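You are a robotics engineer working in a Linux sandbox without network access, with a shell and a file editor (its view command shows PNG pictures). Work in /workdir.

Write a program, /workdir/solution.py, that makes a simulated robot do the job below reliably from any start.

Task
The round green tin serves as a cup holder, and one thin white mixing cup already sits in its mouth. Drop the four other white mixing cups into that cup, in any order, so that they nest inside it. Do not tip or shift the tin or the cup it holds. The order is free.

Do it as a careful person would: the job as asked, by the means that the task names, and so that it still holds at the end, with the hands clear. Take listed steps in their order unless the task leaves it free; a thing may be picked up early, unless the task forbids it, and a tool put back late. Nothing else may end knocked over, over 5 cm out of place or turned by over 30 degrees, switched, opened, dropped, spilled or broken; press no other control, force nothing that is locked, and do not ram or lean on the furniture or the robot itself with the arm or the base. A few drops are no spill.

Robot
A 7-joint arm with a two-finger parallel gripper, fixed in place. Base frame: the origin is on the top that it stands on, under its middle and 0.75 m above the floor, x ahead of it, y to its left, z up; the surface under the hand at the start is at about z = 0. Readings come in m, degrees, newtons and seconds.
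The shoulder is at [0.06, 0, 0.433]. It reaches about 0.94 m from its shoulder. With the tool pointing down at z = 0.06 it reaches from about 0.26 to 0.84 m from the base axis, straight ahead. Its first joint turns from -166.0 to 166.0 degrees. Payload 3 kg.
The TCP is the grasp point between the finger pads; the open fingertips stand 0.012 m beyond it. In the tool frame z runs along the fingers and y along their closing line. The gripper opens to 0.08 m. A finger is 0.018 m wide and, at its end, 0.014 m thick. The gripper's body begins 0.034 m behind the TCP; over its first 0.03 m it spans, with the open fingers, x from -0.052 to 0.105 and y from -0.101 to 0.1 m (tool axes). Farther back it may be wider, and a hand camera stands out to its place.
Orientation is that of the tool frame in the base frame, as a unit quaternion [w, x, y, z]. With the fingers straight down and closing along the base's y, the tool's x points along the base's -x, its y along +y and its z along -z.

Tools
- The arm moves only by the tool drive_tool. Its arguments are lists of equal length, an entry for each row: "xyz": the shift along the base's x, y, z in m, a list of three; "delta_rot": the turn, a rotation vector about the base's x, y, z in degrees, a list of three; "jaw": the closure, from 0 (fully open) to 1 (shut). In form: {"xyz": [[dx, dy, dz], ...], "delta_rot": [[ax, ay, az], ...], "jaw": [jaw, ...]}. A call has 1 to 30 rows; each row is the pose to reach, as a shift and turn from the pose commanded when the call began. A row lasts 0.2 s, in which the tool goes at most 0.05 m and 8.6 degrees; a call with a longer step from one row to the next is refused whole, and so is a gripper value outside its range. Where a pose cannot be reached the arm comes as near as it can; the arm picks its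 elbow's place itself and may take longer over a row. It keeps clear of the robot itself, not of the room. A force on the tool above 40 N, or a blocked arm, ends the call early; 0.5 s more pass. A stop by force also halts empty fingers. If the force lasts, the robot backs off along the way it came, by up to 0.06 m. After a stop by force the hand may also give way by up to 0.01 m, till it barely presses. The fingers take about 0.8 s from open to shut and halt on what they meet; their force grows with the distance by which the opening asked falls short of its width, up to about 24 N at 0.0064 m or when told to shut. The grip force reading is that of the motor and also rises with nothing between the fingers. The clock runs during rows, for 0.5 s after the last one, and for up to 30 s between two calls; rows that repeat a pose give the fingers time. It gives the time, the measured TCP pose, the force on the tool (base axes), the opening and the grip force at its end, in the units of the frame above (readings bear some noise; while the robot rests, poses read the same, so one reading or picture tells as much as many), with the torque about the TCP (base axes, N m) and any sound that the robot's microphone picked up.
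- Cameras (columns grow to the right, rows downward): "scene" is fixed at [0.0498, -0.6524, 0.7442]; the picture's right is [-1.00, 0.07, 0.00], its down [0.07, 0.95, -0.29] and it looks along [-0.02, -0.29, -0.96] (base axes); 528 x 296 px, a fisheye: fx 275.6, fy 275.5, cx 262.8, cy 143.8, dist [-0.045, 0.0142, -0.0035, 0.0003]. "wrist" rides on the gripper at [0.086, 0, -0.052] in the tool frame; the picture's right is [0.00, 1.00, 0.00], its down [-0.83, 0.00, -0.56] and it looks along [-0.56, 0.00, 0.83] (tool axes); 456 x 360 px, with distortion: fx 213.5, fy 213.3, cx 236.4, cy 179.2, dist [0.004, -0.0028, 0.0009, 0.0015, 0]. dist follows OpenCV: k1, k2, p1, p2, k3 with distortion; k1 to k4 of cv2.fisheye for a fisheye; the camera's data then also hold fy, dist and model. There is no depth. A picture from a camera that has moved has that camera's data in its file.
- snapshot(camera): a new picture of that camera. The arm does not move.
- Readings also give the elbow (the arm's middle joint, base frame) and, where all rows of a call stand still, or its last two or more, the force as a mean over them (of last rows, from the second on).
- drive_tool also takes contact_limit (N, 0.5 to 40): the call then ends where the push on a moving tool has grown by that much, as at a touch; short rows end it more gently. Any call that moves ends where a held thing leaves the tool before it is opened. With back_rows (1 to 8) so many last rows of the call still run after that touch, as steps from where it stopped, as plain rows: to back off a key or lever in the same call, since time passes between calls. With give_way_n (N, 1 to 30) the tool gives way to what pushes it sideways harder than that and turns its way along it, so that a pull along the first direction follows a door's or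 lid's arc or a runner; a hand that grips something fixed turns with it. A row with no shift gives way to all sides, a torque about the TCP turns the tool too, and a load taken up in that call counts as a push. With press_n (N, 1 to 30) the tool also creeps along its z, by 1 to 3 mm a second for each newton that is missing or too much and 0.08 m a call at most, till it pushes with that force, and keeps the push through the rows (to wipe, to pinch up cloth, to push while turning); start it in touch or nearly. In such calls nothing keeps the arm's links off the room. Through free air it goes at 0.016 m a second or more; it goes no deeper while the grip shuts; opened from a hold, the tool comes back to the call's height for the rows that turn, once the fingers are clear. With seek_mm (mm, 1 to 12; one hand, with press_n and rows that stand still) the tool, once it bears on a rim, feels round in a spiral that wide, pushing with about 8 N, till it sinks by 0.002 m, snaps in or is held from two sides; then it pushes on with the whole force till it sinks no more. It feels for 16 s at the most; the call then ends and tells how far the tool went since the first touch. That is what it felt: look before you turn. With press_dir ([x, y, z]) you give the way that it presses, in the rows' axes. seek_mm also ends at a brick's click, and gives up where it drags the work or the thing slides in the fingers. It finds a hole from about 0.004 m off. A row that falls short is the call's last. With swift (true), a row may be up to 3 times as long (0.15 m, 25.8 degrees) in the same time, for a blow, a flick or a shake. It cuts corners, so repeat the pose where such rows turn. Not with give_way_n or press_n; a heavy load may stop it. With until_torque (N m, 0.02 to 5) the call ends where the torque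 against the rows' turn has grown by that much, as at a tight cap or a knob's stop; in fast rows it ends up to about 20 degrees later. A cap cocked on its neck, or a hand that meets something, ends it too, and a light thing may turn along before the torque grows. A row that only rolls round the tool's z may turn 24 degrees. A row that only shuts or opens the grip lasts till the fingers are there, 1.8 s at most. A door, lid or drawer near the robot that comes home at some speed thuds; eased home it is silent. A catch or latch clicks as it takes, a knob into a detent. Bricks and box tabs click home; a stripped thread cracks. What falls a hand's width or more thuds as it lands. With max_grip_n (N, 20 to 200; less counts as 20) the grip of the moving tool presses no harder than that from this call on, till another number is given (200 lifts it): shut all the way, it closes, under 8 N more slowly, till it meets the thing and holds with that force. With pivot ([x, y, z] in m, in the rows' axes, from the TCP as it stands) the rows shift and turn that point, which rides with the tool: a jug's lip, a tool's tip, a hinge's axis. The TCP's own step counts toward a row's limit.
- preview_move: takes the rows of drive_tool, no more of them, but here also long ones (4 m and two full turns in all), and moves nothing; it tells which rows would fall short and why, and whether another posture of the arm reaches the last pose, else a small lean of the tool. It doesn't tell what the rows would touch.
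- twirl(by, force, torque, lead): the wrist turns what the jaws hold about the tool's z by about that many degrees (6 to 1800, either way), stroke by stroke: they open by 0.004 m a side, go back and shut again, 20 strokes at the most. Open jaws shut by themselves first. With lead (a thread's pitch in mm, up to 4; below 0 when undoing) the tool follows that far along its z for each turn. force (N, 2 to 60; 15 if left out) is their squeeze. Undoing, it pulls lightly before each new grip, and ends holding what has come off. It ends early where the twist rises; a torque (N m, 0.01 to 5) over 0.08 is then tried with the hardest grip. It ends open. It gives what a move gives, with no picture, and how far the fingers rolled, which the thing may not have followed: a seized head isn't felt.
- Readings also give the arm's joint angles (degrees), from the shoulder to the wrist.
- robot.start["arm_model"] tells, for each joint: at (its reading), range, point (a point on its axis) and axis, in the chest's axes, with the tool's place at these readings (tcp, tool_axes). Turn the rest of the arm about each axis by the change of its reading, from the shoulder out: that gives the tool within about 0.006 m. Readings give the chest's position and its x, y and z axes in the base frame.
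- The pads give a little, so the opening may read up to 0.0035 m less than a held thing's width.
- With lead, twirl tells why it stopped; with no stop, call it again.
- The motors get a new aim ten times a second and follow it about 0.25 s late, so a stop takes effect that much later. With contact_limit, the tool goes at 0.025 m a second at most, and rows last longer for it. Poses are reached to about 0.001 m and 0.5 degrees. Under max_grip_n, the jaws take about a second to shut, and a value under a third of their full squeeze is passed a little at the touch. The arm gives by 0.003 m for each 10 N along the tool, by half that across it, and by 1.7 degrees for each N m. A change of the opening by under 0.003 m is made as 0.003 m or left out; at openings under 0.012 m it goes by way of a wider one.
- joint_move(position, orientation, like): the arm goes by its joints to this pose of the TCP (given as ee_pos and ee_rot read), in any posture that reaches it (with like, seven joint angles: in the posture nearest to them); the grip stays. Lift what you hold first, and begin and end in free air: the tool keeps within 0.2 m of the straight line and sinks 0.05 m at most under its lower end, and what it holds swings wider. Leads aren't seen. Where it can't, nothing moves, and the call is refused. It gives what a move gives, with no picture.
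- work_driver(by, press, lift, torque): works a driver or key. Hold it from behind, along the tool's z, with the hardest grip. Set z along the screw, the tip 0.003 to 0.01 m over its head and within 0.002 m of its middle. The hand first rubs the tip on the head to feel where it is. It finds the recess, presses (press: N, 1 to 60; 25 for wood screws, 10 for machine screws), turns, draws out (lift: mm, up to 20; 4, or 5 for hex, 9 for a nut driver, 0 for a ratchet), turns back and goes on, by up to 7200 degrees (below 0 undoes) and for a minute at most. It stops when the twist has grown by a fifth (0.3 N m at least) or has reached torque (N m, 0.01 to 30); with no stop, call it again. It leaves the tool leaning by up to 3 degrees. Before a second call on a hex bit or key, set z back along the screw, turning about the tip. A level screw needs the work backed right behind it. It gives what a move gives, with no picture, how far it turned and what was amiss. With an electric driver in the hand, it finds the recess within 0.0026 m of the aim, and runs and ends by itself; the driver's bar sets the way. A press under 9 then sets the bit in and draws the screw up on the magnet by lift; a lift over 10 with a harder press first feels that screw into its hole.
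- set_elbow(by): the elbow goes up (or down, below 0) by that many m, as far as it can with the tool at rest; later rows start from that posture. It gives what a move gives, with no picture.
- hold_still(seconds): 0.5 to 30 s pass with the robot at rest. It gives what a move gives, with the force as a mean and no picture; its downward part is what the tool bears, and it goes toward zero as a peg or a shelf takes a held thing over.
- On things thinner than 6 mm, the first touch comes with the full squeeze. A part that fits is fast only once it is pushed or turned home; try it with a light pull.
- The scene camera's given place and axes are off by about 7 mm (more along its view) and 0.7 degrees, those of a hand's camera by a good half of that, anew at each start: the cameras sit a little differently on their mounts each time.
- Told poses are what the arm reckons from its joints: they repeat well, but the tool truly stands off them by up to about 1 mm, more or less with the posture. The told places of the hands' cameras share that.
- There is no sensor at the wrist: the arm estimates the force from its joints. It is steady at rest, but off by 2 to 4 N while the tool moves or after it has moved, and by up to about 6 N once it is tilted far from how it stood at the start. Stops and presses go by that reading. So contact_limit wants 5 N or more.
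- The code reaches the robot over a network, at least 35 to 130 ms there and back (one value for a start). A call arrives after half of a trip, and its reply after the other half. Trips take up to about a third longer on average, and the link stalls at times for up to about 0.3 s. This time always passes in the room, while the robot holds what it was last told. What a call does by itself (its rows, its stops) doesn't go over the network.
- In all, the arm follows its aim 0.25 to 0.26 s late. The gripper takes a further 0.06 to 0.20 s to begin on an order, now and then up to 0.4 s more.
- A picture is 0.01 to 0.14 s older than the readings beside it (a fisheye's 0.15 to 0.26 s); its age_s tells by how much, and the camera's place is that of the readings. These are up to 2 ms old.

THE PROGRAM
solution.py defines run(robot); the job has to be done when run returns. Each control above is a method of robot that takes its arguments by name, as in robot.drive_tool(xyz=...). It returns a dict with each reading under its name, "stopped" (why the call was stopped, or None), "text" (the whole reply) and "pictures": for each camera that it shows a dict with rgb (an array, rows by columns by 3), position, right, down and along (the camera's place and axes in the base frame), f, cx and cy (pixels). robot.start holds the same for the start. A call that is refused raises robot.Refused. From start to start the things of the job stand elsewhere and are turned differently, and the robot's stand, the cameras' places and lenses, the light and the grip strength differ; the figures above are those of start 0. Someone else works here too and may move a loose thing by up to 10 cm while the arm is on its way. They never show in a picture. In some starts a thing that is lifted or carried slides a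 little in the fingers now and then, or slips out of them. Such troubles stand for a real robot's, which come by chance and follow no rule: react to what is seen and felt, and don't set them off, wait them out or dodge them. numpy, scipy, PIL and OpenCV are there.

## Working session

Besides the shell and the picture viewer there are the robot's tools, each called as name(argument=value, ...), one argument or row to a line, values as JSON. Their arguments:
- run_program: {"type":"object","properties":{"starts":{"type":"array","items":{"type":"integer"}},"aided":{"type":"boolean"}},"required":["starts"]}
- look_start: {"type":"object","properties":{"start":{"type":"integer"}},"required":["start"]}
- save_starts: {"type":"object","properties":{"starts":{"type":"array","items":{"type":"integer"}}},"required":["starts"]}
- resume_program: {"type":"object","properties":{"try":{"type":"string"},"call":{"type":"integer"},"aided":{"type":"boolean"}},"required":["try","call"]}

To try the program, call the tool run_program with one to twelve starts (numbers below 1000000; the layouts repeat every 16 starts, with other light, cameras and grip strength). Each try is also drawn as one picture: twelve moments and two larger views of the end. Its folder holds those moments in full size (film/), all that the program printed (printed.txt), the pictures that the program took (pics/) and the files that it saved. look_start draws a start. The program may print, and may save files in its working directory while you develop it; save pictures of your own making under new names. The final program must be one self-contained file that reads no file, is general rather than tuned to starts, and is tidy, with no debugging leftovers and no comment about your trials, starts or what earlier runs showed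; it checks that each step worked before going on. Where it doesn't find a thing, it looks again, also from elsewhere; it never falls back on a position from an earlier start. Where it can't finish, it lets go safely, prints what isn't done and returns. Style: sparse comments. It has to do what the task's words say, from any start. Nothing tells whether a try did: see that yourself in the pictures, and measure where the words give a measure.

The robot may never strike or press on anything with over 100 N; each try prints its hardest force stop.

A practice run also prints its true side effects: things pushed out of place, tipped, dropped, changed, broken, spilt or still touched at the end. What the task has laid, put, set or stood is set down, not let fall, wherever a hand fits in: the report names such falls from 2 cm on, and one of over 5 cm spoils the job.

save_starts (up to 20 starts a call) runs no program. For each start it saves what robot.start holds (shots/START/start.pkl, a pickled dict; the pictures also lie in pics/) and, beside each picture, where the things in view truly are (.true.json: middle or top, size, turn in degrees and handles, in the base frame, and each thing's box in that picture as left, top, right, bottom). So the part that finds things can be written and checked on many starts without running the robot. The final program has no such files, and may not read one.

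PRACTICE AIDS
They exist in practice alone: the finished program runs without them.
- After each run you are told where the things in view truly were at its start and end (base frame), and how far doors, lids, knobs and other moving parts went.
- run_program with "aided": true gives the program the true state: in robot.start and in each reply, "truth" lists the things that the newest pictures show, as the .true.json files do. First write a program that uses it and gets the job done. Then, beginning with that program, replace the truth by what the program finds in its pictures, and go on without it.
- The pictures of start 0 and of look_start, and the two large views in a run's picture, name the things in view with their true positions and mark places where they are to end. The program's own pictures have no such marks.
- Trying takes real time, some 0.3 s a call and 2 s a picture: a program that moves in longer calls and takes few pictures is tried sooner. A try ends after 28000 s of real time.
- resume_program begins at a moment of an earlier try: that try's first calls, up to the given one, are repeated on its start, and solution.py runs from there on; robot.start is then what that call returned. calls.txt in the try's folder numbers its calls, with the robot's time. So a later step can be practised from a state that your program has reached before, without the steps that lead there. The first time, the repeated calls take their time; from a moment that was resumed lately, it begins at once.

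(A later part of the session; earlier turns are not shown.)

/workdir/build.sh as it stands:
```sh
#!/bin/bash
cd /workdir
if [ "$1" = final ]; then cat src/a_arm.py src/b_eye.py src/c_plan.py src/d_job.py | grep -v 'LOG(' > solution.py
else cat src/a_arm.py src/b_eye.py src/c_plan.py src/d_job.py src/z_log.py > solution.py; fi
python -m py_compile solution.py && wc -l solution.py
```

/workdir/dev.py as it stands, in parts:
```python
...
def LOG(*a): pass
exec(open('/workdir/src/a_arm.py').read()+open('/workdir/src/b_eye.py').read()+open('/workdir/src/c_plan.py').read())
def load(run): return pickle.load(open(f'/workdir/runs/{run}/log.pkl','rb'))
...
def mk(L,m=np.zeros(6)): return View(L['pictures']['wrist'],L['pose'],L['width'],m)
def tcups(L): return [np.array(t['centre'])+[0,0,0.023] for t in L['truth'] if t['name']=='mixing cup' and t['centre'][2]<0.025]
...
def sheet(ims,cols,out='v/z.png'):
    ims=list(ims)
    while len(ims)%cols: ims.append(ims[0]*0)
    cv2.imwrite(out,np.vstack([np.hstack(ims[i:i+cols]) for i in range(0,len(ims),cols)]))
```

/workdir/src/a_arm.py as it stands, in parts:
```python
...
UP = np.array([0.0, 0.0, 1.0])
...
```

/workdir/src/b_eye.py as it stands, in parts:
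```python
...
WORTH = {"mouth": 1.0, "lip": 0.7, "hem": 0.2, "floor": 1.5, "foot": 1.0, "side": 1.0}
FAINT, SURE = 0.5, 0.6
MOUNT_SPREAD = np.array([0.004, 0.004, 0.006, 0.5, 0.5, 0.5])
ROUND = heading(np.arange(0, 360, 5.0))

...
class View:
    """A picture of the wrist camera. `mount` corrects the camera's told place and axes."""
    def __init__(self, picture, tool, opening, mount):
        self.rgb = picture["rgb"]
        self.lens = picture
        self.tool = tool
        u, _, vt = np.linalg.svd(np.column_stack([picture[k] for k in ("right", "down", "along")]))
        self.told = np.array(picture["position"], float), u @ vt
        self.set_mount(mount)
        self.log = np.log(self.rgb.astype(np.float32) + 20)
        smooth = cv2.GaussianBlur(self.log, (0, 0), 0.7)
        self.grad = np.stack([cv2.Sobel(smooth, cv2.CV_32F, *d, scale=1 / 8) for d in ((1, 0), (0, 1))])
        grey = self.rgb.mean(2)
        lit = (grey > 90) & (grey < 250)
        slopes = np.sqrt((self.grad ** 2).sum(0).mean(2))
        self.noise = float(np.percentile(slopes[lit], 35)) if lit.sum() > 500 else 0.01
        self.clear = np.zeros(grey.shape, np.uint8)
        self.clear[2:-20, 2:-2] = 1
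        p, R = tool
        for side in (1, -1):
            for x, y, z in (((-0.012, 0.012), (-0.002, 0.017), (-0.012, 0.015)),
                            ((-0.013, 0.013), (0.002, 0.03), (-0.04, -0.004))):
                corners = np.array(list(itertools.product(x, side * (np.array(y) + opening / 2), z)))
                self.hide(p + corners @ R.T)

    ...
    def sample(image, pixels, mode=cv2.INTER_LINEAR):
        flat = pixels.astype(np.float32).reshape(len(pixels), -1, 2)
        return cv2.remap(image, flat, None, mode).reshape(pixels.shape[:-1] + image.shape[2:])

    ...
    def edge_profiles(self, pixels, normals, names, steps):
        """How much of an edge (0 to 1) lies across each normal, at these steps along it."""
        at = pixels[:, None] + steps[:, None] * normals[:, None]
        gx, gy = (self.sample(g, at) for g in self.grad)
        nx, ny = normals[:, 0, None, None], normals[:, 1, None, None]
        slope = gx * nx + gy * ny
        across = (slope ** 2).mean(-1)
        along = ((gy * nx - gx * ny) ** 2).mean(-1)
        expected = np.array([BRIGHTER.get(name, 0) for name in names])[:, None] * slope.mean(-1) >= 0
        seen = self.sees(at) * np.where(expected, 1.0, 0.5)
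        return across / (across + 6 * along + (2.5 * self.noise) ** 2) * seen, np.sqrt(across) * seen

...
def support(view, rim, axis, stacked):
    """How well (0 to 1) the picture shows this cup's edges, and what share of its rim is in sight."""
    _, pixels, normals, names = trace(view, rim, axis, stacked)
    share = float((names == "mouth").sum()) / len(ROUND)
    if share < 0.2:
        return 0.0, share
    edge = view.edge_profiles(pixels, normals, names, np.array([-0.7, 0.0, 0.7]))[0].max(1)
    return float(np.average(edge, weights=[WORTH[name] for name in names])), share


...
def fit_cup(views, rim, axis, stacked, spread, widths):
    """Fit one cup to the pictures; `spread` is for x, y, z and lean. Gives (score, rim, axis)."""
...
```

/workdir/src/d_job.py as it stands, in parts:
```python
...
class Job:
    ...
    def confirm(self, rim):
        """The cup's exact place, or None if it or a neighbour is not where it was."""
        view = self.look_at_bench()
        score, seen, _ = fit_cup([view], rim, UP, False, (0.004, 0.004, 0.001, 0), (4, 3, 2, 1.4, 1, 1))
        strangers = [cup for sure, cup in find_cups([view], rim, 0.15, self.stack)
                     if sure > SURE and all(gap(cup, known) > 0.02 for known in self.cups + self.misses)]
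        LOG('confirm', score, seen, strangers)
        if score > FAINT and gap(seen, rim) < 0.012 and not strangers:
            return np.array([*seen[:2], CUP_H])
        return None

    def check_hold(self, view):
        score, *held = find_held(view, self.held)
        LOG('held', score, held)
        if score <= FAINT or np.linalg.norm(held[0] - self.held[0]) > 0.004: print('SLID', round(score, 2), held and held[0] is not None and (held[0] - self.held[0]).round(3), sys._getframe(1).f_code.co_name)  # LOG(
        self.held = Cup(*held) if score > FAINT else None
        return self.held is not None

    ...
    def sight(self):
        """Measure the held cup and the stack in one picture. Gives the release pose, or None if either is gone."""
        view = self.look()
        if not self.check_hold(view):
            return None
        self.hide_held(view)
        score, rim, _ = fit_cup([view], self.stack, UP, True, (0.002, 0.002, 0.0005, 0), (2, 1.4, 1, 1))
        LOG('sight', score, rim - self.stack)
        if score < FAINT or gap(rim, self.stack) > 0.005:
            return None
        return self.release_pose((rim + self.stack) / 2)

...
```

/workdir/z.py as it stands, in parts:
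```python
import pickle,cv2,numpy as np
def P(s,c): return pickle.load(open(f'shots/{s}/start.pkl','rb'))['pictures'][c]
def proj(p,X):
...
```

View /workdir/v/z.png

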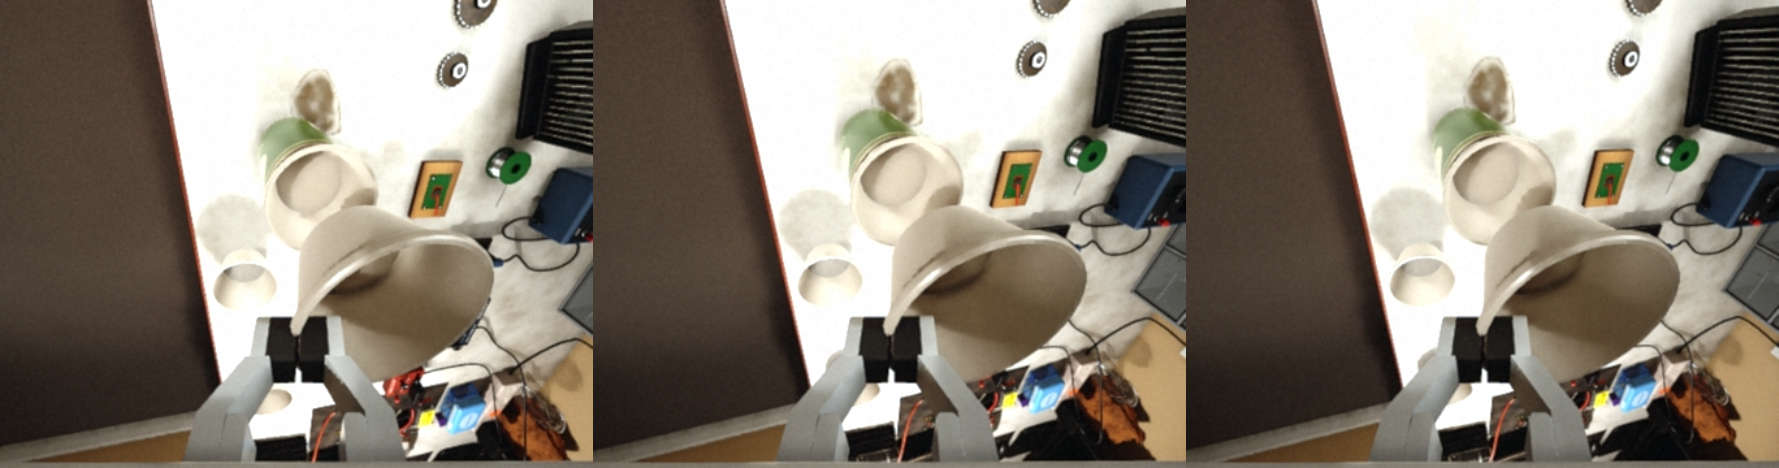

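```bash
cd /workdir && python - <<'EOF'
from dev import *
log=load('014_start38')
ims=[]
for i in (5,6,7,8,9,13):
    L=log[i]; v=mk(L,log[-1]['mount']); ims.append(v.rgb[...,::-1])
    print(i,round(v.noise,4),[(c[:2].round(2),np.round(fit_cup([v],c,UP,False,(.002,.002,.001,0),(1,1))[0],2)) for c in tcups(L)])
sheet(ims,3)
for r in sorted(glob.glob('runs/014_*')):
    lg=load(r.split('/')[1]); print(r,[round(mk(L).noise,4) for L in lg[2:14:2]], [round(float((L['pictures']['wrist']['rgb'].min(2)>250).mean()),2) for L in lg[2:14:2]])
EOF
```

```text
5 0.0137 [(array([ 0.6 , -0.04]), np.float64(0.44)), (array([ 0.21, -0.04]), np.float64(0.39)), (array([0.57, 0.1 ]), np.float64(0.53)), (array([ 0.87, -0.02]), np.float64(0.0))]
6 0.0118 [(array([ 0.6 , -0.04]), np.float64(0.5)), (array([ 0.21, -0.04]), np.float64(0.0)), (array([0.57, 0.1 ]), np.float64(0.51)), (array([ 0.87, -0.02]), np.float64(0.66))]
7 0.0094 [(array([ 0.6 , -0.04]), np.float64(0.52)), (array([ 0.21, -0.04]), np.float64(0.0)), (array([0.57, 0.1 ]), np.float64(0.0)), (array([ 0.87, -0.02]), np.float64(0.58))]
8 0.0102 [(array([ 0.6 , -0.04]), np.float64(0.0)), (array([ 0.21, -0.04]), np.float64(0.54)), (array([0.57, 0.1 ]), np.float64(0.0)), (array([ 0.87, -0.02]), np.float64(0.0))]
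9 0.0115 [(array([ 0.6 , -0.04]), np.float64(0.44)), (array([ 0.21, -0.04]), np.float64(0.59)), (array([0.57, 0.1 ]), np.float64(0.0)), (array([ 0.87, -0.02]), np.float64(0.0))]
13 0.0078 [(array([ 0.6 , -0.04]), np.float64(0.51)), (array([ 0.21, -0.04]), np.float64(0.0)), (array([0.57, 0.1 ]), np.float64(0.51)), (array([ 0.87, -0.02]), np.float64(0.0))]
runs/014_start31 [0.0051, 0.0061, 0.0047, 0.004, 0.0052, 0.0049] [0.0, 0.0, 0.0, 0.0, 0.0, 0.0]
runs/014_start32 [0.0065, 0.0085, 0.0057, 0.0057, 0.0067, 0.0064] [0.0, 0.01, 0.0, 0.0, 0.0, 0.0]
runs/014_start33 [0.007, 0.008, 0.0058, 0.0066, 0.007, 0.0067] [0.0, 0.0, 0.0, 0.02, 0.0, 0.0]
runs/014_start34 [0.0056, 0.0068, 0.0046, 0.0046, 0.0059, 0.0058] [0.0, 0.0, 0.0, 0.0, 0.0, 0.0]
runs/014_start35 [0.005, 0.0068, 0.0064, 0.0058, 0.0049, 0.0049] [0.0, 0.0, 0.02, 0.0, 0.0, 0.0]
runs/014_start36 [0.0067, 0.0077, 0.0055, 0.0045, 0.0061, 0.0059] [0.03, 0.0, 0.01, 0.01, 0.01, 0.02]
runs/014_start37 [0.0081, 0.008, 0.0059, 0.0052, 0.0085, 0.0079] [0.0, 0.0, 0.06, 0.0, 0.0, 0.0]
runs/014_start38 [0.0093, 0.0114, 0.0118, 0.0102, 0.0109, 0.0089] [0.19, 0.17, 0.21, 0.12, 0.2, 0.08]
runs/014_start39 [0.0078, 0.0083, 0.0059, 0.0054, 0.007, 0.0071] [0.0, 0.0, 0.0, 0.0, 0.0, 0.0]
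runs/014_start40 [0.0061, 0.0063, 0.0055, 0.0046, 0.0057, 0.0058] [0.0, 0.0, 0.01, 0.0, 0.0, 0.0]
runs/014_start41 [0.0052, 0.0066, 0.0064, 0.0052, 0.0035, 0.0066] [0.0, 0.0, 0.0, 0.0, 0.0, 0.0]
runs/014_start42 [0.0059, 0.0071, 0.0046, 0.0038, 0.0065, 0.0059] [0.04, 0.03, 0.05, 0.0, 0.02, 0.03]
```

View /workdir/v/z.png

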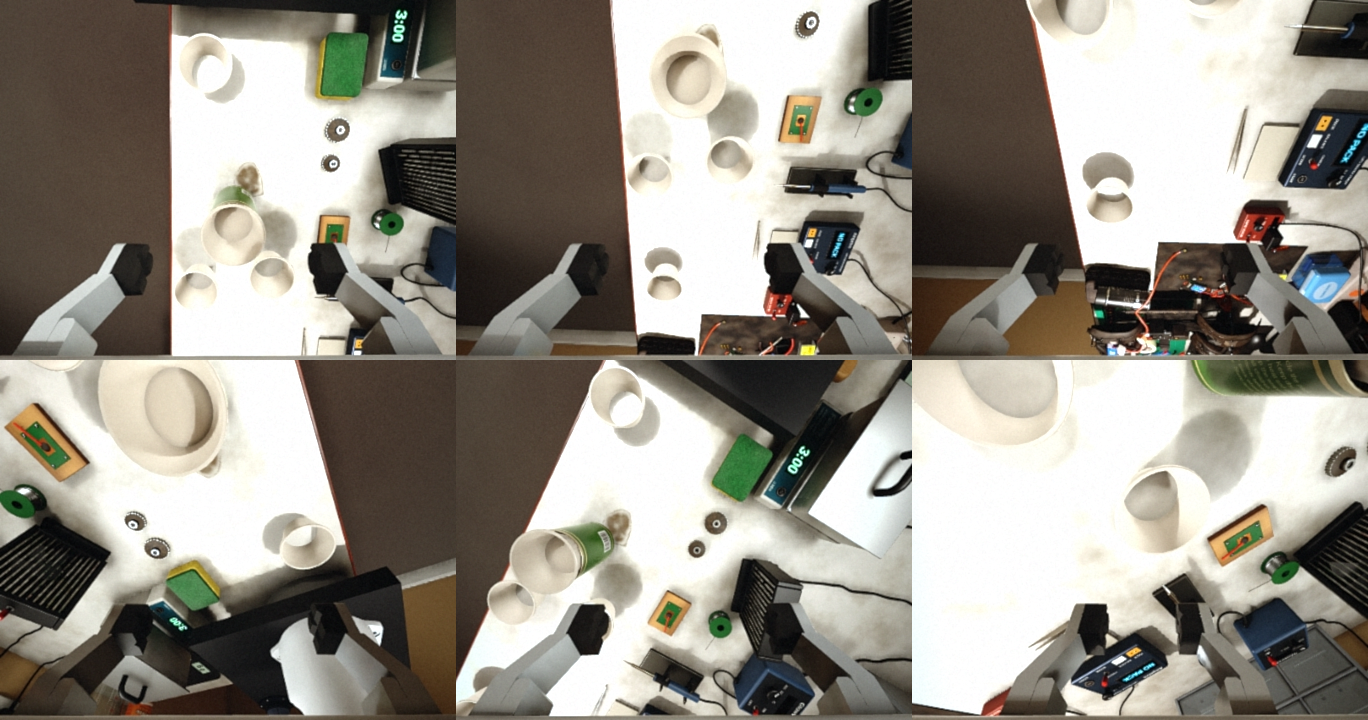

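```bash
cd /workdir && cat ev2.py; python - <<'EOF'
from dev import *
bins=[20,40,60,90,120,150,180,205,225,240,248]
for r in sorted(glob.glob('runs/014_*')):
    lg=load(r.split('/')[1]); G=[];S=[]
    for L in lg[2:16]:
        v=mk(L); g=cv2.GaussianBlur(v.rgb.astype(np.float32).mean(2),(0,0),1); s=np.sqrt((v.grad**2).sum(0).mean(2)); G.append(g[v.clear>0]); S.append(s[v.clear>0])
    G=np.concatenate(G);S=np.concatenate(S)
    print(r[-2:],[round(1000*float(np.percentile(S[(G>a)&(G<=b)],20)),1) if ((G>a)&(G<=b)).sum()>300 else None for a,b in zip(bins,bins[1:])])
EOF
```

```text
from dev import *
import sys
from multiprocessing import Pool
RUNS2=RUNS+[r.split('/')[-2] for r in sorted(glob.glob('/workdir/runs/005_*/log.pkl'))]
def one(run):
    out=[]
    log=load(run)
    cal=[L for L in log if L['tag'] in('calib','find_tin')][-3:]; sur=[L for L in log if L['tag']=='survey'][:3]
    T=tstack(cal[1]); T[2]=HOLDER_Z
    V=[mk(L) for L in cal]; F=[find_stack(v,T+[.005,.005,0],0.04) for v in V]
    mA,sA=calibrate(V,[f[1] for f in F],T+[.005,.005,0])
    S=[mk(L,mA) for L in sur]
    mB,sB=refine(V+S,mA,sA,tcups(sur[0]))
    pl=[L for L in log if L['tag'] in('over','entry','place')]
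    for Lo,Le in zip(pl[::2],pl[1::2]):
        row={}
        for nm,m,st in(('A',mA,sA),('B',mB,sB)):
            est={}
            for key,L in(('o',Lo),('e',Le)):
                v=mk(L,m); p,R=v.tool; s,rim,ax=find_held(v,L['held'])
                c=p+R@(rim-0.023*ax); tc=min([np.array(t['centre']) for t in L['truth'] if t['name']=='mixing cup'],key=lambda x:np.linalg.norm(x-c))
                v.hide(cup_hull(p+R@rim,R@ax),3); ts=tstack(L)
                if ts is None: break
                s,r2,_=fit_cup([v],np.array([*st[:2],ts[2]]),UP,True,(.002,.002,.0005,0),(2,1.4,1,1))
                est[key]=(c-tc,r2-ts,s)
            else:
                fl=np.sign(L['held'][0][1]); B=turn(-bearing(T)*UP)*np.array([[1],[fl],[1]])
                h=est['e'][0]
                row[nm+'held']=B@h; row[nm+'st']=B@(st-T)
                row[nm+'cal']=B@(h-(st-T)); row[nm+'over']=B@(h-est['o'][1]); row[nm+'entry']=B@(h-est['e'][1]); row[nm+'sc']=np.array([est['o'][2],est['e'][2],0])/1000
                row[nm+'mix']=(row[nm+'cal']+row[nm+'over']+row[nm+'entry'])/3
        if row: out.append(row)
    return out
if __name__=='__main__':
    rows=sum(Pool(4).map(one,RUNS2),[])
    for k in rows[0]:
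        a=1000*np.array([r[k] for r in rows if k in r]); print(f'{k:8}',len(a),'mean',a.mean(0).round(2),'sd',a.std(0).round(2),'min',a.min(0).round(2),'max',a.max(0).round(2),'worst xy',np.hypot(*a[:,:2].T).max().round(1))
31 [6.8, 5.4, 11.3, 6.9, 3.7, 3.0, 2.4, 1.8, 1.5, 1.3]
32 [12.3, 8.5, 18.8, 13.5, 8.7, 6.2, 4.2, 3.0, 2.8, 2.4]
33 [11.5, 12.9, 17.8, 13.1, 6.4, 4.8, 3.5, 3.3, 3.9, 3.4]
34 [8.0, 8.0, 14.8, 13.7, 5.2, 4.7, 2.9, 2.3, 2.2, 2.2]
35 [5.6, 4.5, 11.7, 18.3, 8.2, 4.7, 3.8, 2.4, 1.9, 2.1]
36 [11.1, 7.7, 17.5, 13.4, 9.2, 6.0, 3.9, 2.9, 2.1, 1.9]
37 [13.6, 15.8, 15.8, 10.3, 7.3, 5.3, 3.8, 3.2, 3.1, 2.8]
38 [13.3, 8.3, 6.7, 22.6, 13.5, 8.4, 6.1, 4.2, 3.8, 3.7]
39 [11.9, 14.9, 8.2, 7.7, 5.7, 3.6, 3.2, 2.8, None, None]
40 [8.1, 6.2, 22.0, 12.5, 7.4, 5.0, 3.4, 2.4, 2.2, 2.0]
41 [6.9, 9.8, 21.5, 11.8, 7.5, 4.9, 2.6, 2.2, 1.8, 2.1]
42 [8.7, 7.9, 13.0, 10.1, 5.2, 6.6, 3.8, 2.6, 2.3, 2.0]
```

save_starts(
  starts=[100,101,102,103,104,105,106,107,108,109,110,111,112,113,114,115,116,117,118,119],
)

```text
shots/100: start.pkl, pics/000_scene.true.json, pics/000_wrist.true.json
shots/101: start.pkl, pics/000_scene.true.json, pics/000_wrist.true.json
shots/102: start.pkl, pics/000_scene.true.json, pics/000_wrist.true.json
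shots/103: start.pkl, pics/000_scene.true.json, pics/000_wrist.true.json
shots/104: start.pkl, pics/000_scene.true.json, pics/000_wrist.true.json
shots/105: start.pkl, pics/000_scene.true.json, pics/000_wrist.true.json
shots/106: start.pkl, pics/000_scene.true.json, pics/000_wrist.true.json
shots/107: start.pkl, pics/000_scene.true.json, pics/000_wrist.true.json
shots/108: start.pkl, pics/000_scene.true.json, pics/000_wrist.true.json
shots/109: start.pkl, pics/000_scene.true.json, pics/000_wrist.true.json
shots/110: start.pkl, pics/000_scene.true.json, pics/000_wrist.true.json
shots/111: start.pkl, pics/000_scene.true.json, pics/000_wrist.true.json
shots/112: start.pkl, pics/000_scene.true.json, pics/000_wrist.true.json
shots/113: start.pkl, pics/000_scene.true.json, pics/000_wrist.true.json
shots/114: start.pkl, pics/000_scene.true.json, pics/000_wrist.true.json
shots/115: start.pkl, pics/000_scene.true.json, pics/000_wrist.true.json
shots/116: start.pkl, pics/000_scene.true.json, pics/000_wrist.true.json
shots/117: start.pkl, pics/000_scene.true.json, pics/000_wrist.true.json
shots/118: start.pkl, pics/000_scene.true.json, pics/000_wrist.true.json
shots/119: start.pkl, pics/000_scene.true.json, pics/000_wrist.true.json
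```

save_starts(
  starts=[120,121,122,123,124,125,126,127,128,129,130,131,132,133,134,135,136,137,138,139],
)

```text
shots/120: start.pkl, pics/000_scene.true.json, pics/000_wrist.true.json
shots/121: start.pkl, pics/000_scene.true.json, pics/000_wrist.true.json
shots/122: start.pkl, pics/000_scene.true.json, pics/000_wrist.true.json
shots/123: start.pkl, pics/000_scene.true.json, pics/000_wrist.true.json
shots/124: start.pkl, pics/000_scene.true.json, pics/000_wrist.true.json
shots/125: start.pkl, pics/000_scene.true.json, pics/000_wrist.true.json
shots/126: start.pkl, pics/000_scene.true.json, pics/000_wrist.true.json
shots/127: start.pkl, pics/000_scene.true.json, pics/000_wrist.true.json
shots/128: start.pkl, pics/000_scene.true.json, pics/000_wrist.true.json
shots/129: start.pkl, pics/000_scene.true.json, pics/000_wrist.true.json
shots/130: start.pkl, pics/000_scene.true.json, pics/000_wrist.true.json
shots/131: start.pkl, pics/000_scene.true.json, pics/000_wrist.true.json
shots/132: start.pkl, pics/000_scene.true.json, pics/000_wrist.true.json
shots/133: start.pkl, pics/000_scene.true.json, pics/000_wrist.true.json
shots/134: start.pkl, pics/000_scene.true.json, pics/000_wrist.true.json
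shots/135: start.pkl, pics/000_scene.true.json, pics/000_wrist.true.json
shots/136: start.pkl, pics/000_scene.true.json, pics/000_wrist.true.json
shots/137: start.pkl, pics/000_scene.true.json, pics/000_wrist.true.json
shots/138: start.pkl, pics/000_scene.true.json, pics/000_wrist.true.json
shots/139: start.pkl, pics/000_scene.true.json, pics/000_wrist.true.json
```

save_starts(
  starts=[140,141,142,143,144,145,146,147,148,149,150,151,152,153,154,155,156,157,158,159],
)

```text
shots/140: start.pkl, pics/000_scene.true.json, pics/000_wrist.true.json
shots/141: start.pkl, pics/000_scene.true.json, pics/000_wrist.true.json
shots/142: start.pkl, pics/000_scene.true.json, pics/000_wrist.true.json
shots/143: start.pkl, pics/000_scene.true.json, pics/000_wrist.true.json
shots/144: start.pkl, pics/000_scene.true.json, pics/000_wrist.true.json
shots/145: start.pkl, pics/000_scene.true.json, pics/000_wrist.true.json
shots/146: start.pkl, pics/000_scene.true.json, pics/000_wrist.true.json
shots/147: start.pkl, pics/000_scene.true.json, pics/000_wrist.true.json
shots/148: start.pkl, pics/000_scene.true.json, pics/000_wrist.true.json
shots/149: start.pkl, pics/000_scene.true.json, pics/000_wrist.true.json
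shots/150: start.pkl, pics/000_scene.true.json, pics/000_wrist.true.json
shots/151: start.pkl, pics/000_scene.true.json, pics/000_wrist.true.json
shots/152: start.pkl, pics/000_scene.true.json, pics/000_wrist.true.json
shots/153: start.pkl, pics/000_scene.true.json, pics/000_wrist.true.json
shots/154: start.pkl, pics/000_scene.true.json, pics/000_wrist.true.json
shots/155: start.pkl, pics/000_scene.true.json, pics/000_wrist.true.json
shots/156: start.pkl, pics/000_scene.true.json, pics/000_wrist.true.json
shots/157: start.pkl, pics/000_scene.true.json, pics/000_wrist.true.json
shots/158: start.pkl, pics/000_scene.true.json, pics/000_wrist.true.json
shots/159: start.pkl, pics/000_scene.true.json, pics/000_wrist.true.json
```

save_starts(
  starts=[160,161,162,163,164,165,166,167,168,169,170,171,172,173,174,175,176,177,178,179],
)

```text
shots/160: start.pkl, pics/000_scene.true.json, pics/000_wrist.true.json
shots/161: start.pkl, pics/000_scene.true.json, pics/000_wrist.true.json
shots/162: start.pkl, pics/000_scene.true.json, pics/000_wrist.true.json
shots/163: start.pkl, pics/000_scene.true.json, pics/000_wrist.true.json
shots/164: start.pkl, pics/000_scene.true.json, pics/000_wrist.true.json
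shots/165: start.pkl, pics/000_scene.true.json, pics/000_wrist.true.json
shots/166: start.pkl, pics/000_scene.true.json, pics/000_wrist.true.json
shots/167: start.pkl, pics/000_scene.true.json, pics/000_wrist.true.json
shots/168: start.pkl, pics/000_scene.true.json, pics/000_wrist.true.json
shots/169: start.pkl, pics/000_scene.true.json, pics/000_wrist.true.json
shots/170: start.pkl, pics/000_scene.true.json, pics/000_wrist.true.json
shots/171: start.pkl, pics/000_scene.true.json, pics/000_wrist.true.json
shots/172: start.pkl, pics/000_scene.true.json, pics/000_wrist.true.json
shots/173: start.pkl, pics/000_scene.true.json, pics/000_wrist.true.json
shots/174: start.pkl, pics/000_scene.true.json, pics/000_wrist.true.json
shots/175: start.pkl, pics/000_scene.true.json, pics/000_wrist.true.json
shots/176: start.pkl, pics/000_scene.true.json, pics/000_wrist.true.json
shots/177: start.pkl, pics/000_scene.true.json, pics/000_wrist.true.json
shots/178: start.pkl, pics/000_scene.true.json, pics/000_wrist.true.json
shots/179: start.pkl, pics/000_scene.true.json, pics/000_wrist.true.json
```

```bash
cd /workdir && cat > lite.py <<'EOF'
from dev import *
import os
rows=[]
for s in sorted(int(x) for x in os.listdir('shots') if int(x)>=100):
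    st=pickle.load(open(f'shots/{s}/start.pkl','rb')); rgb=st['pictures']['wrist']['rgb']; sc=st['pictures']['scene']['rgb']
    g=rgb.astype(np.float32).mean(2); hp=g-cv2.GaussianBlur(g,(0,0),1.5); m=(g>30)&(g<245)
    rows.append((s,float((rgb.min(2)>250).mean()),float(np.percentile(g,90)),float(np.percentile(np.abs(hp[m]),30)),float((sc.min(2)>250).mean()),rgb))
def show(key,n=8):
    r=sorted(rows,key=key)[:n]; print([(x[0],*np.round(x[1:5],2).tolist()) for x in r]); 
    return [cv2.putText(cv2.resize(x[5][...,::-1],None,fx=.6,fy=.6,interpolation=cv2.INTER_AREA),str(x[0]),(3,14),0,.5,(0,255,255),1) for x in r[:6]]
sheet(show(lambda r:-r[1])+show(lambda r:r[2])+show(lambda r:-r[3]),6)
EOF
python lite.py
```

```text
[(141, 0.1, 251.67, 0.97, 0.0), (174, 0.06, 249.33, 0.89, 0.0), (126, 0.04, 223.0, 1.3, 0.08), (110, 0.04, 231.67, 0.9, 0.02), (111, 0.04, 232.0, 0.63, 0.04), (161, 0.04, 240.0, 0.35, 0.0), (176, 0.03, 223.67, 1.3, 0.01), (113, 0.03, 216.67, 0.77, 0.0)]
[(143, 0.01, 114.33, 0.3, 0.0), (127, 0.0, 153.0, 0.68, 0.02), (164, 0.0, 153.0, 0.87, 0.0), (142, 0.0, 156.33, 0.61, 0.0), (177, 0.0, 157.33, 0.94, 0.0), (112, 0.0, 164.33, 1.08, 0.01), (154, 0.0, 165.0, 0.55, 0.03), (153, 0.0, 167.0, 1.29, 0.01)]
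[(128, 0.0, 176.67, 1.31, 0.0), (126, 0.04, 223.0, 1.3, 0.08), (176, 0.03, 223.67, 1.3, 0.01), (153, 0.0, 167.0, 1.29, 0.01), (133, 0.02, 205.67, 1.21, 0.1), (130, 0.0, 199.0, 1.2, 0.0), (124, 0.0, 194.67, 1.19, 0.07), (147, 0.0, 219.67, 1.19, 0.0)]
```

View /workdir/v/z.png

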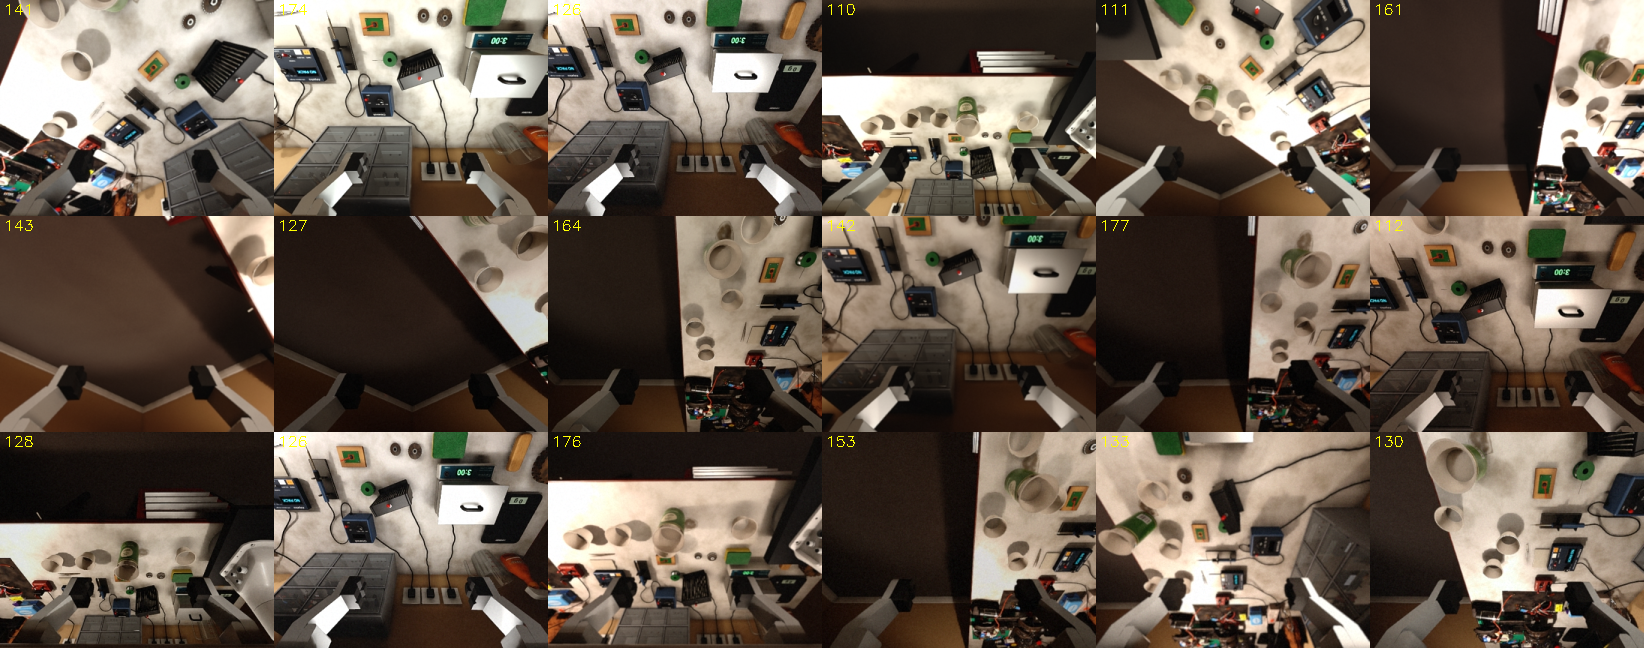

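```bash
cd /workdir && sed -i "s/in('004','005','006')/in('005','006')/; s/Pool(4)/Pool(2)/" sep.py && sed -i "s/'sight','over','entry','pick'/'sight','place','pick'/" sep.py && (time python sep.py) > v/sep0.txt 2>&1; cat v/sep0.txt; python - <<'EOF'
def sub(f,a,b,n=1):
    s=open(f).read(); assert s.count(a)>=1,(f,a); open(f,'w').write(s.replace(a,b))
f='/workdir/src/b_eye.py'
sub(f,'''        self.log = np.log(self.rgb.astype(np.float32) + 20)
        smooth = cv2.GaussianBlur(self.log, (0, 0), 0.7)
        self.grad = np.stack([cv2.Sobel(smooth, cv2.CV_32F, *d, scale=1 / 8) for d in ((1, 0), (0, 1))])
        grey = self.rgb.mean(2)
        lit = (grey > 90) & (grey < 250)
        slopes = np.sqrt((self.grad ** 2).sum(0).mean(2))
        self.noise = float(np.percentile(slopes[lit], 35)) if lit.sum() > 500 else 0.01
''','''        smooth = cv2.GaussianBlur(self.rgb.astype(np.float32), (0, 0), 0.7)
        grad = np.stack([cv2.Sobel(smooth, cv2.CV_32F, *d, scale=1 / 8) for d in ((1, 0), (0, 1))])
        grey = smooth.mean(2)
        unclipped = (grey > 15) & (grey < 245)
        grain = np.percentile(np.sqrt((grad ** 2).sum(0).mean(2))[unclipped], 25) if unclipped.any() else 1.0
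        self.grad = (grad / (KN * (grain + K0)) * ((np.percentile(grey, 85) + 20) / (smooth + 20)) ** ALPHA).astype(np.float32)
        self.glare = (smooth.min(2) > 246).astype(np.float32)
''')
sub(f,'(2.5 * self.noise) ** 2','1')
sub(f,'''    return float(np.average(edge, weights=[WORTH[name] for name in names])), share''','''    weights = np.array([WORTH[name] for name in names]) * (1 - KG * view.sample(view.glare, pixels) * (1 - edge))
    return float(np.average(edge, weights=weights)), share''')
sub(f,'FAINT, SURE = 0.5, 0.6\n','FAINT, SURE = 0.5, 0.6\nKN, K0, ALPHA, KG = 3.5, 0.1, 0.5, 0.7\n')
EOF
(time python sep.py) > v/sep1.txt 2>&1; cat v/sep1.txt
```

```text
multiprocessing.pool.RemoteTraceback: 
"""
Traceback (most recent call last):
  File "/workdir/sep.py", line 36, in one
    v.hide(cup_hull(p+R@rim,R@ax),3); ts=tstack(L)
                                         ~~~~~~^^^
  File "/workdir/dev.py", line 9, in tstack
    c=[t['top'] for t in L['truth'] if t['name']=='cup'][0]
      ~~~~~~~~~~~~~~~~~~~~~~~~~~~~~~~~~~~~~~~~~~~~~~~~~~^^^
IndexError: list index out of range
"""

The above exception was the direct cause of the following exception:

Traceback (most recent call last):
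  File "/workdir/sep.py", line 51, in <module>
    for o in Pool(2).map(one,RS,1):
             ~~~~~~~~~~~^^^^^^^^^^
IndexError: list index out of range

real	3m13.139s
user	5m54.881s
sys	0m17.591s
multiprocessing.pool.RemoteTraceback: 
"""
Traceback (most recent call last):
  File "/workdir/sep.py", line 36, in one
    v.hide(cup_hull(p+R@rim,R@ax),3); ts=tstack(L)
                                         ~~~~~~^^^
  File "/workdir/dev.py", line 9, in tstack
    c=[t['top'] for t in L['truth'] if t['name']=='cup'][0]
      ~~~~~~~~~~~~~~~~~~~~~~~~~~~~~~~~~~~~~~~~~~~~~~~~~~^^^
IndexError: list index out of range
"""

The above exception was the direct cause of the following exception:

Traceback (most recent call last):
  File "/workdir/sep.py", line 51, in <module>
    for o in Pool(2).map(one,RS,1):
             ~~~~~~~~~~~^^^^^^^^^^
IndexError: list index out of range

real	3m24.258s
user	6m15.209s
sys	0m18.638s
```

```bash
cd /workdir && python - <<'EOF'
s=open('dev.py').read()
s=s.replace("""    c=[t['top'] for t in L['truth'] if t['name']=='cup'][0]
""","""    c=([t['top'] for t in L['truth'] if t['name']=='cup'] or [L.get('stack')])[0]
    if c is None: return None
""")
s+='''
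def old_noise():
    init=View.__init__
    def new(self,*a):
        init(self,*a)
        sm=cv2.GaussianBlur(np.log(self.rgb.astype(np.float32)+20),(0,0),0.7); g=np.stack([cv2.Sobel(sm,cv2.CV_32F,*d,scale=1/8) for d in((1,0),(0,1))])
        grey=self.rgb.mean(2); lit=(grey>90)&(grey<250); self.grad=g/np.float32(2.5*np.percentile(np.sqrt((g**2).sum(0).mean(2))[lit],35)); self.glare*=0
    View.__init__=new
'''
open('dev.py','w').write(s)
EOF
./build.sh; (python sep.py 'old_noise()'; echo; python sep.py) 2>&1 | tail -22
```

```text
992 solution.py
calib+    84 med 0.72 5% 0.64 0.52:38 0.63:23 0.63:38 0.63:39 0.64:18 0.65:31 0.65:36
confirm+  219 med 0.75 5% 0.6 0.51:38 0.56:33 0.58:16 0.58:18 0.58:28 0.58:38 0.59:12
confirm-  232 med 0.18 5% 0.3 0.39:31 0.36:16 0.35:31 0.34:40 0.33:32 0.33:26 0.32:23
held+     321 med 0.75 5% 0.66 0.6:16 0.6:33 0.6:33 0.62:38 0.63:31 0.63:37 0.63:38
held-     54 med 0.29 5% 0.42 0.44:40 0.43:24 0.42:36 0.41:20 0.4:32 0.37:30 0.37:27
sight+    214 med 0.67 5% 0.53 0.42:38 0.45:38 0.45:38 0.46:38 0.46:38 0.46:38 0.46:38
sight-    214 med 0.14 5% 0.22 0.29:19 0.27:39 0.26:32 0.25:32 0.24:32 0.24:24 0.23:30
survey+   112 med 0.72 5% 0.56 0.39:38 0.48:38 0.51:38 0.55:22 0.56:16 0.56:32 0.57:12
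survey-   28 med 0.4 5% 0.43 0.45:31 0.43:42 0.43:39 0.43:29 0.42:40 0.42:21 0.41:36

calib+    84 med 0.73 5% 0.65 0.62:23 0.63:28 0.63:39 0.64:36 0.65:28 0.65:31 0.65:33
confirm+  219 med 0.74 5% 0.58 0.54:37 0.55:28 0.55:28 0.55:38 0.56:16 0.56:33 0.57:21
confirm-  232 med 0.16 5% 0.27 0.36:31 0.32:31 0.31:40 0.31:16 0.3:26 0.29:42 0.29:32
held+     321 med 0.74 5% 0.63 0.56:33 0.58:16 0.58:33 0.61:18 0.61:33 0.61:37 0.61:39
held-     54 med 0.29 5% 0.4 0.43:40 0.42:36 0.4:24 0.4:20 0.36:32 0.36:27 0.35:30
sight+    214 med 0.68 5% 0.57 0.46:39 0.53:34 0.53:39 0.55:39 0.55:39 0.56:25 0.56:28
sight-    214 med 0.14 5% 0.23 0.3:19 0.27:32 0.26:32 0.26:16 0.25:39 0.25:38 0.24:35
survey+   112 med 0.73 5% 0.61 0.58:22 0.6:12 0.6:16 0.6:28 0.6:33 0.61:29 0.61:38
survey-   28 med 0.4 5% 0.46 0.46:38 0.46:20 0.45:31 0.45:26 0.44:36 0.43:29 0.43:21
```

```bash
cd /workdir && sed -i 's/^FAINT, SURE = 0.5, 0.6/# Scores that a fit needs: at a place where a cup is expected, anywhere, and to leave no doubt.\nEXPECTED, FAINT, SURE = 0.4, 0.5, 0.6/' src/b_eye.py && sed -i 's/if score < FAINT or gap(rim, self.stack) > 0.005/if score < EXPECTED or gap(rim, self.stack) > 0.005/; s/if score > FAINT and gap(seen, rim) < 0.012/if score > EXPECTED and gap(seen, rim) < 0.012/' src/d_job.py && sed -i "s/if score <= FAINT or np.linalg.norm(held\[0\] - self.held\[0\]) > 0.004/if score <= FAINT or np.linalg.norm(held[0] - self.held[0]) > 0.008/" src/d_job.py && ./build.sh
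```

```text
993 solution.py
```

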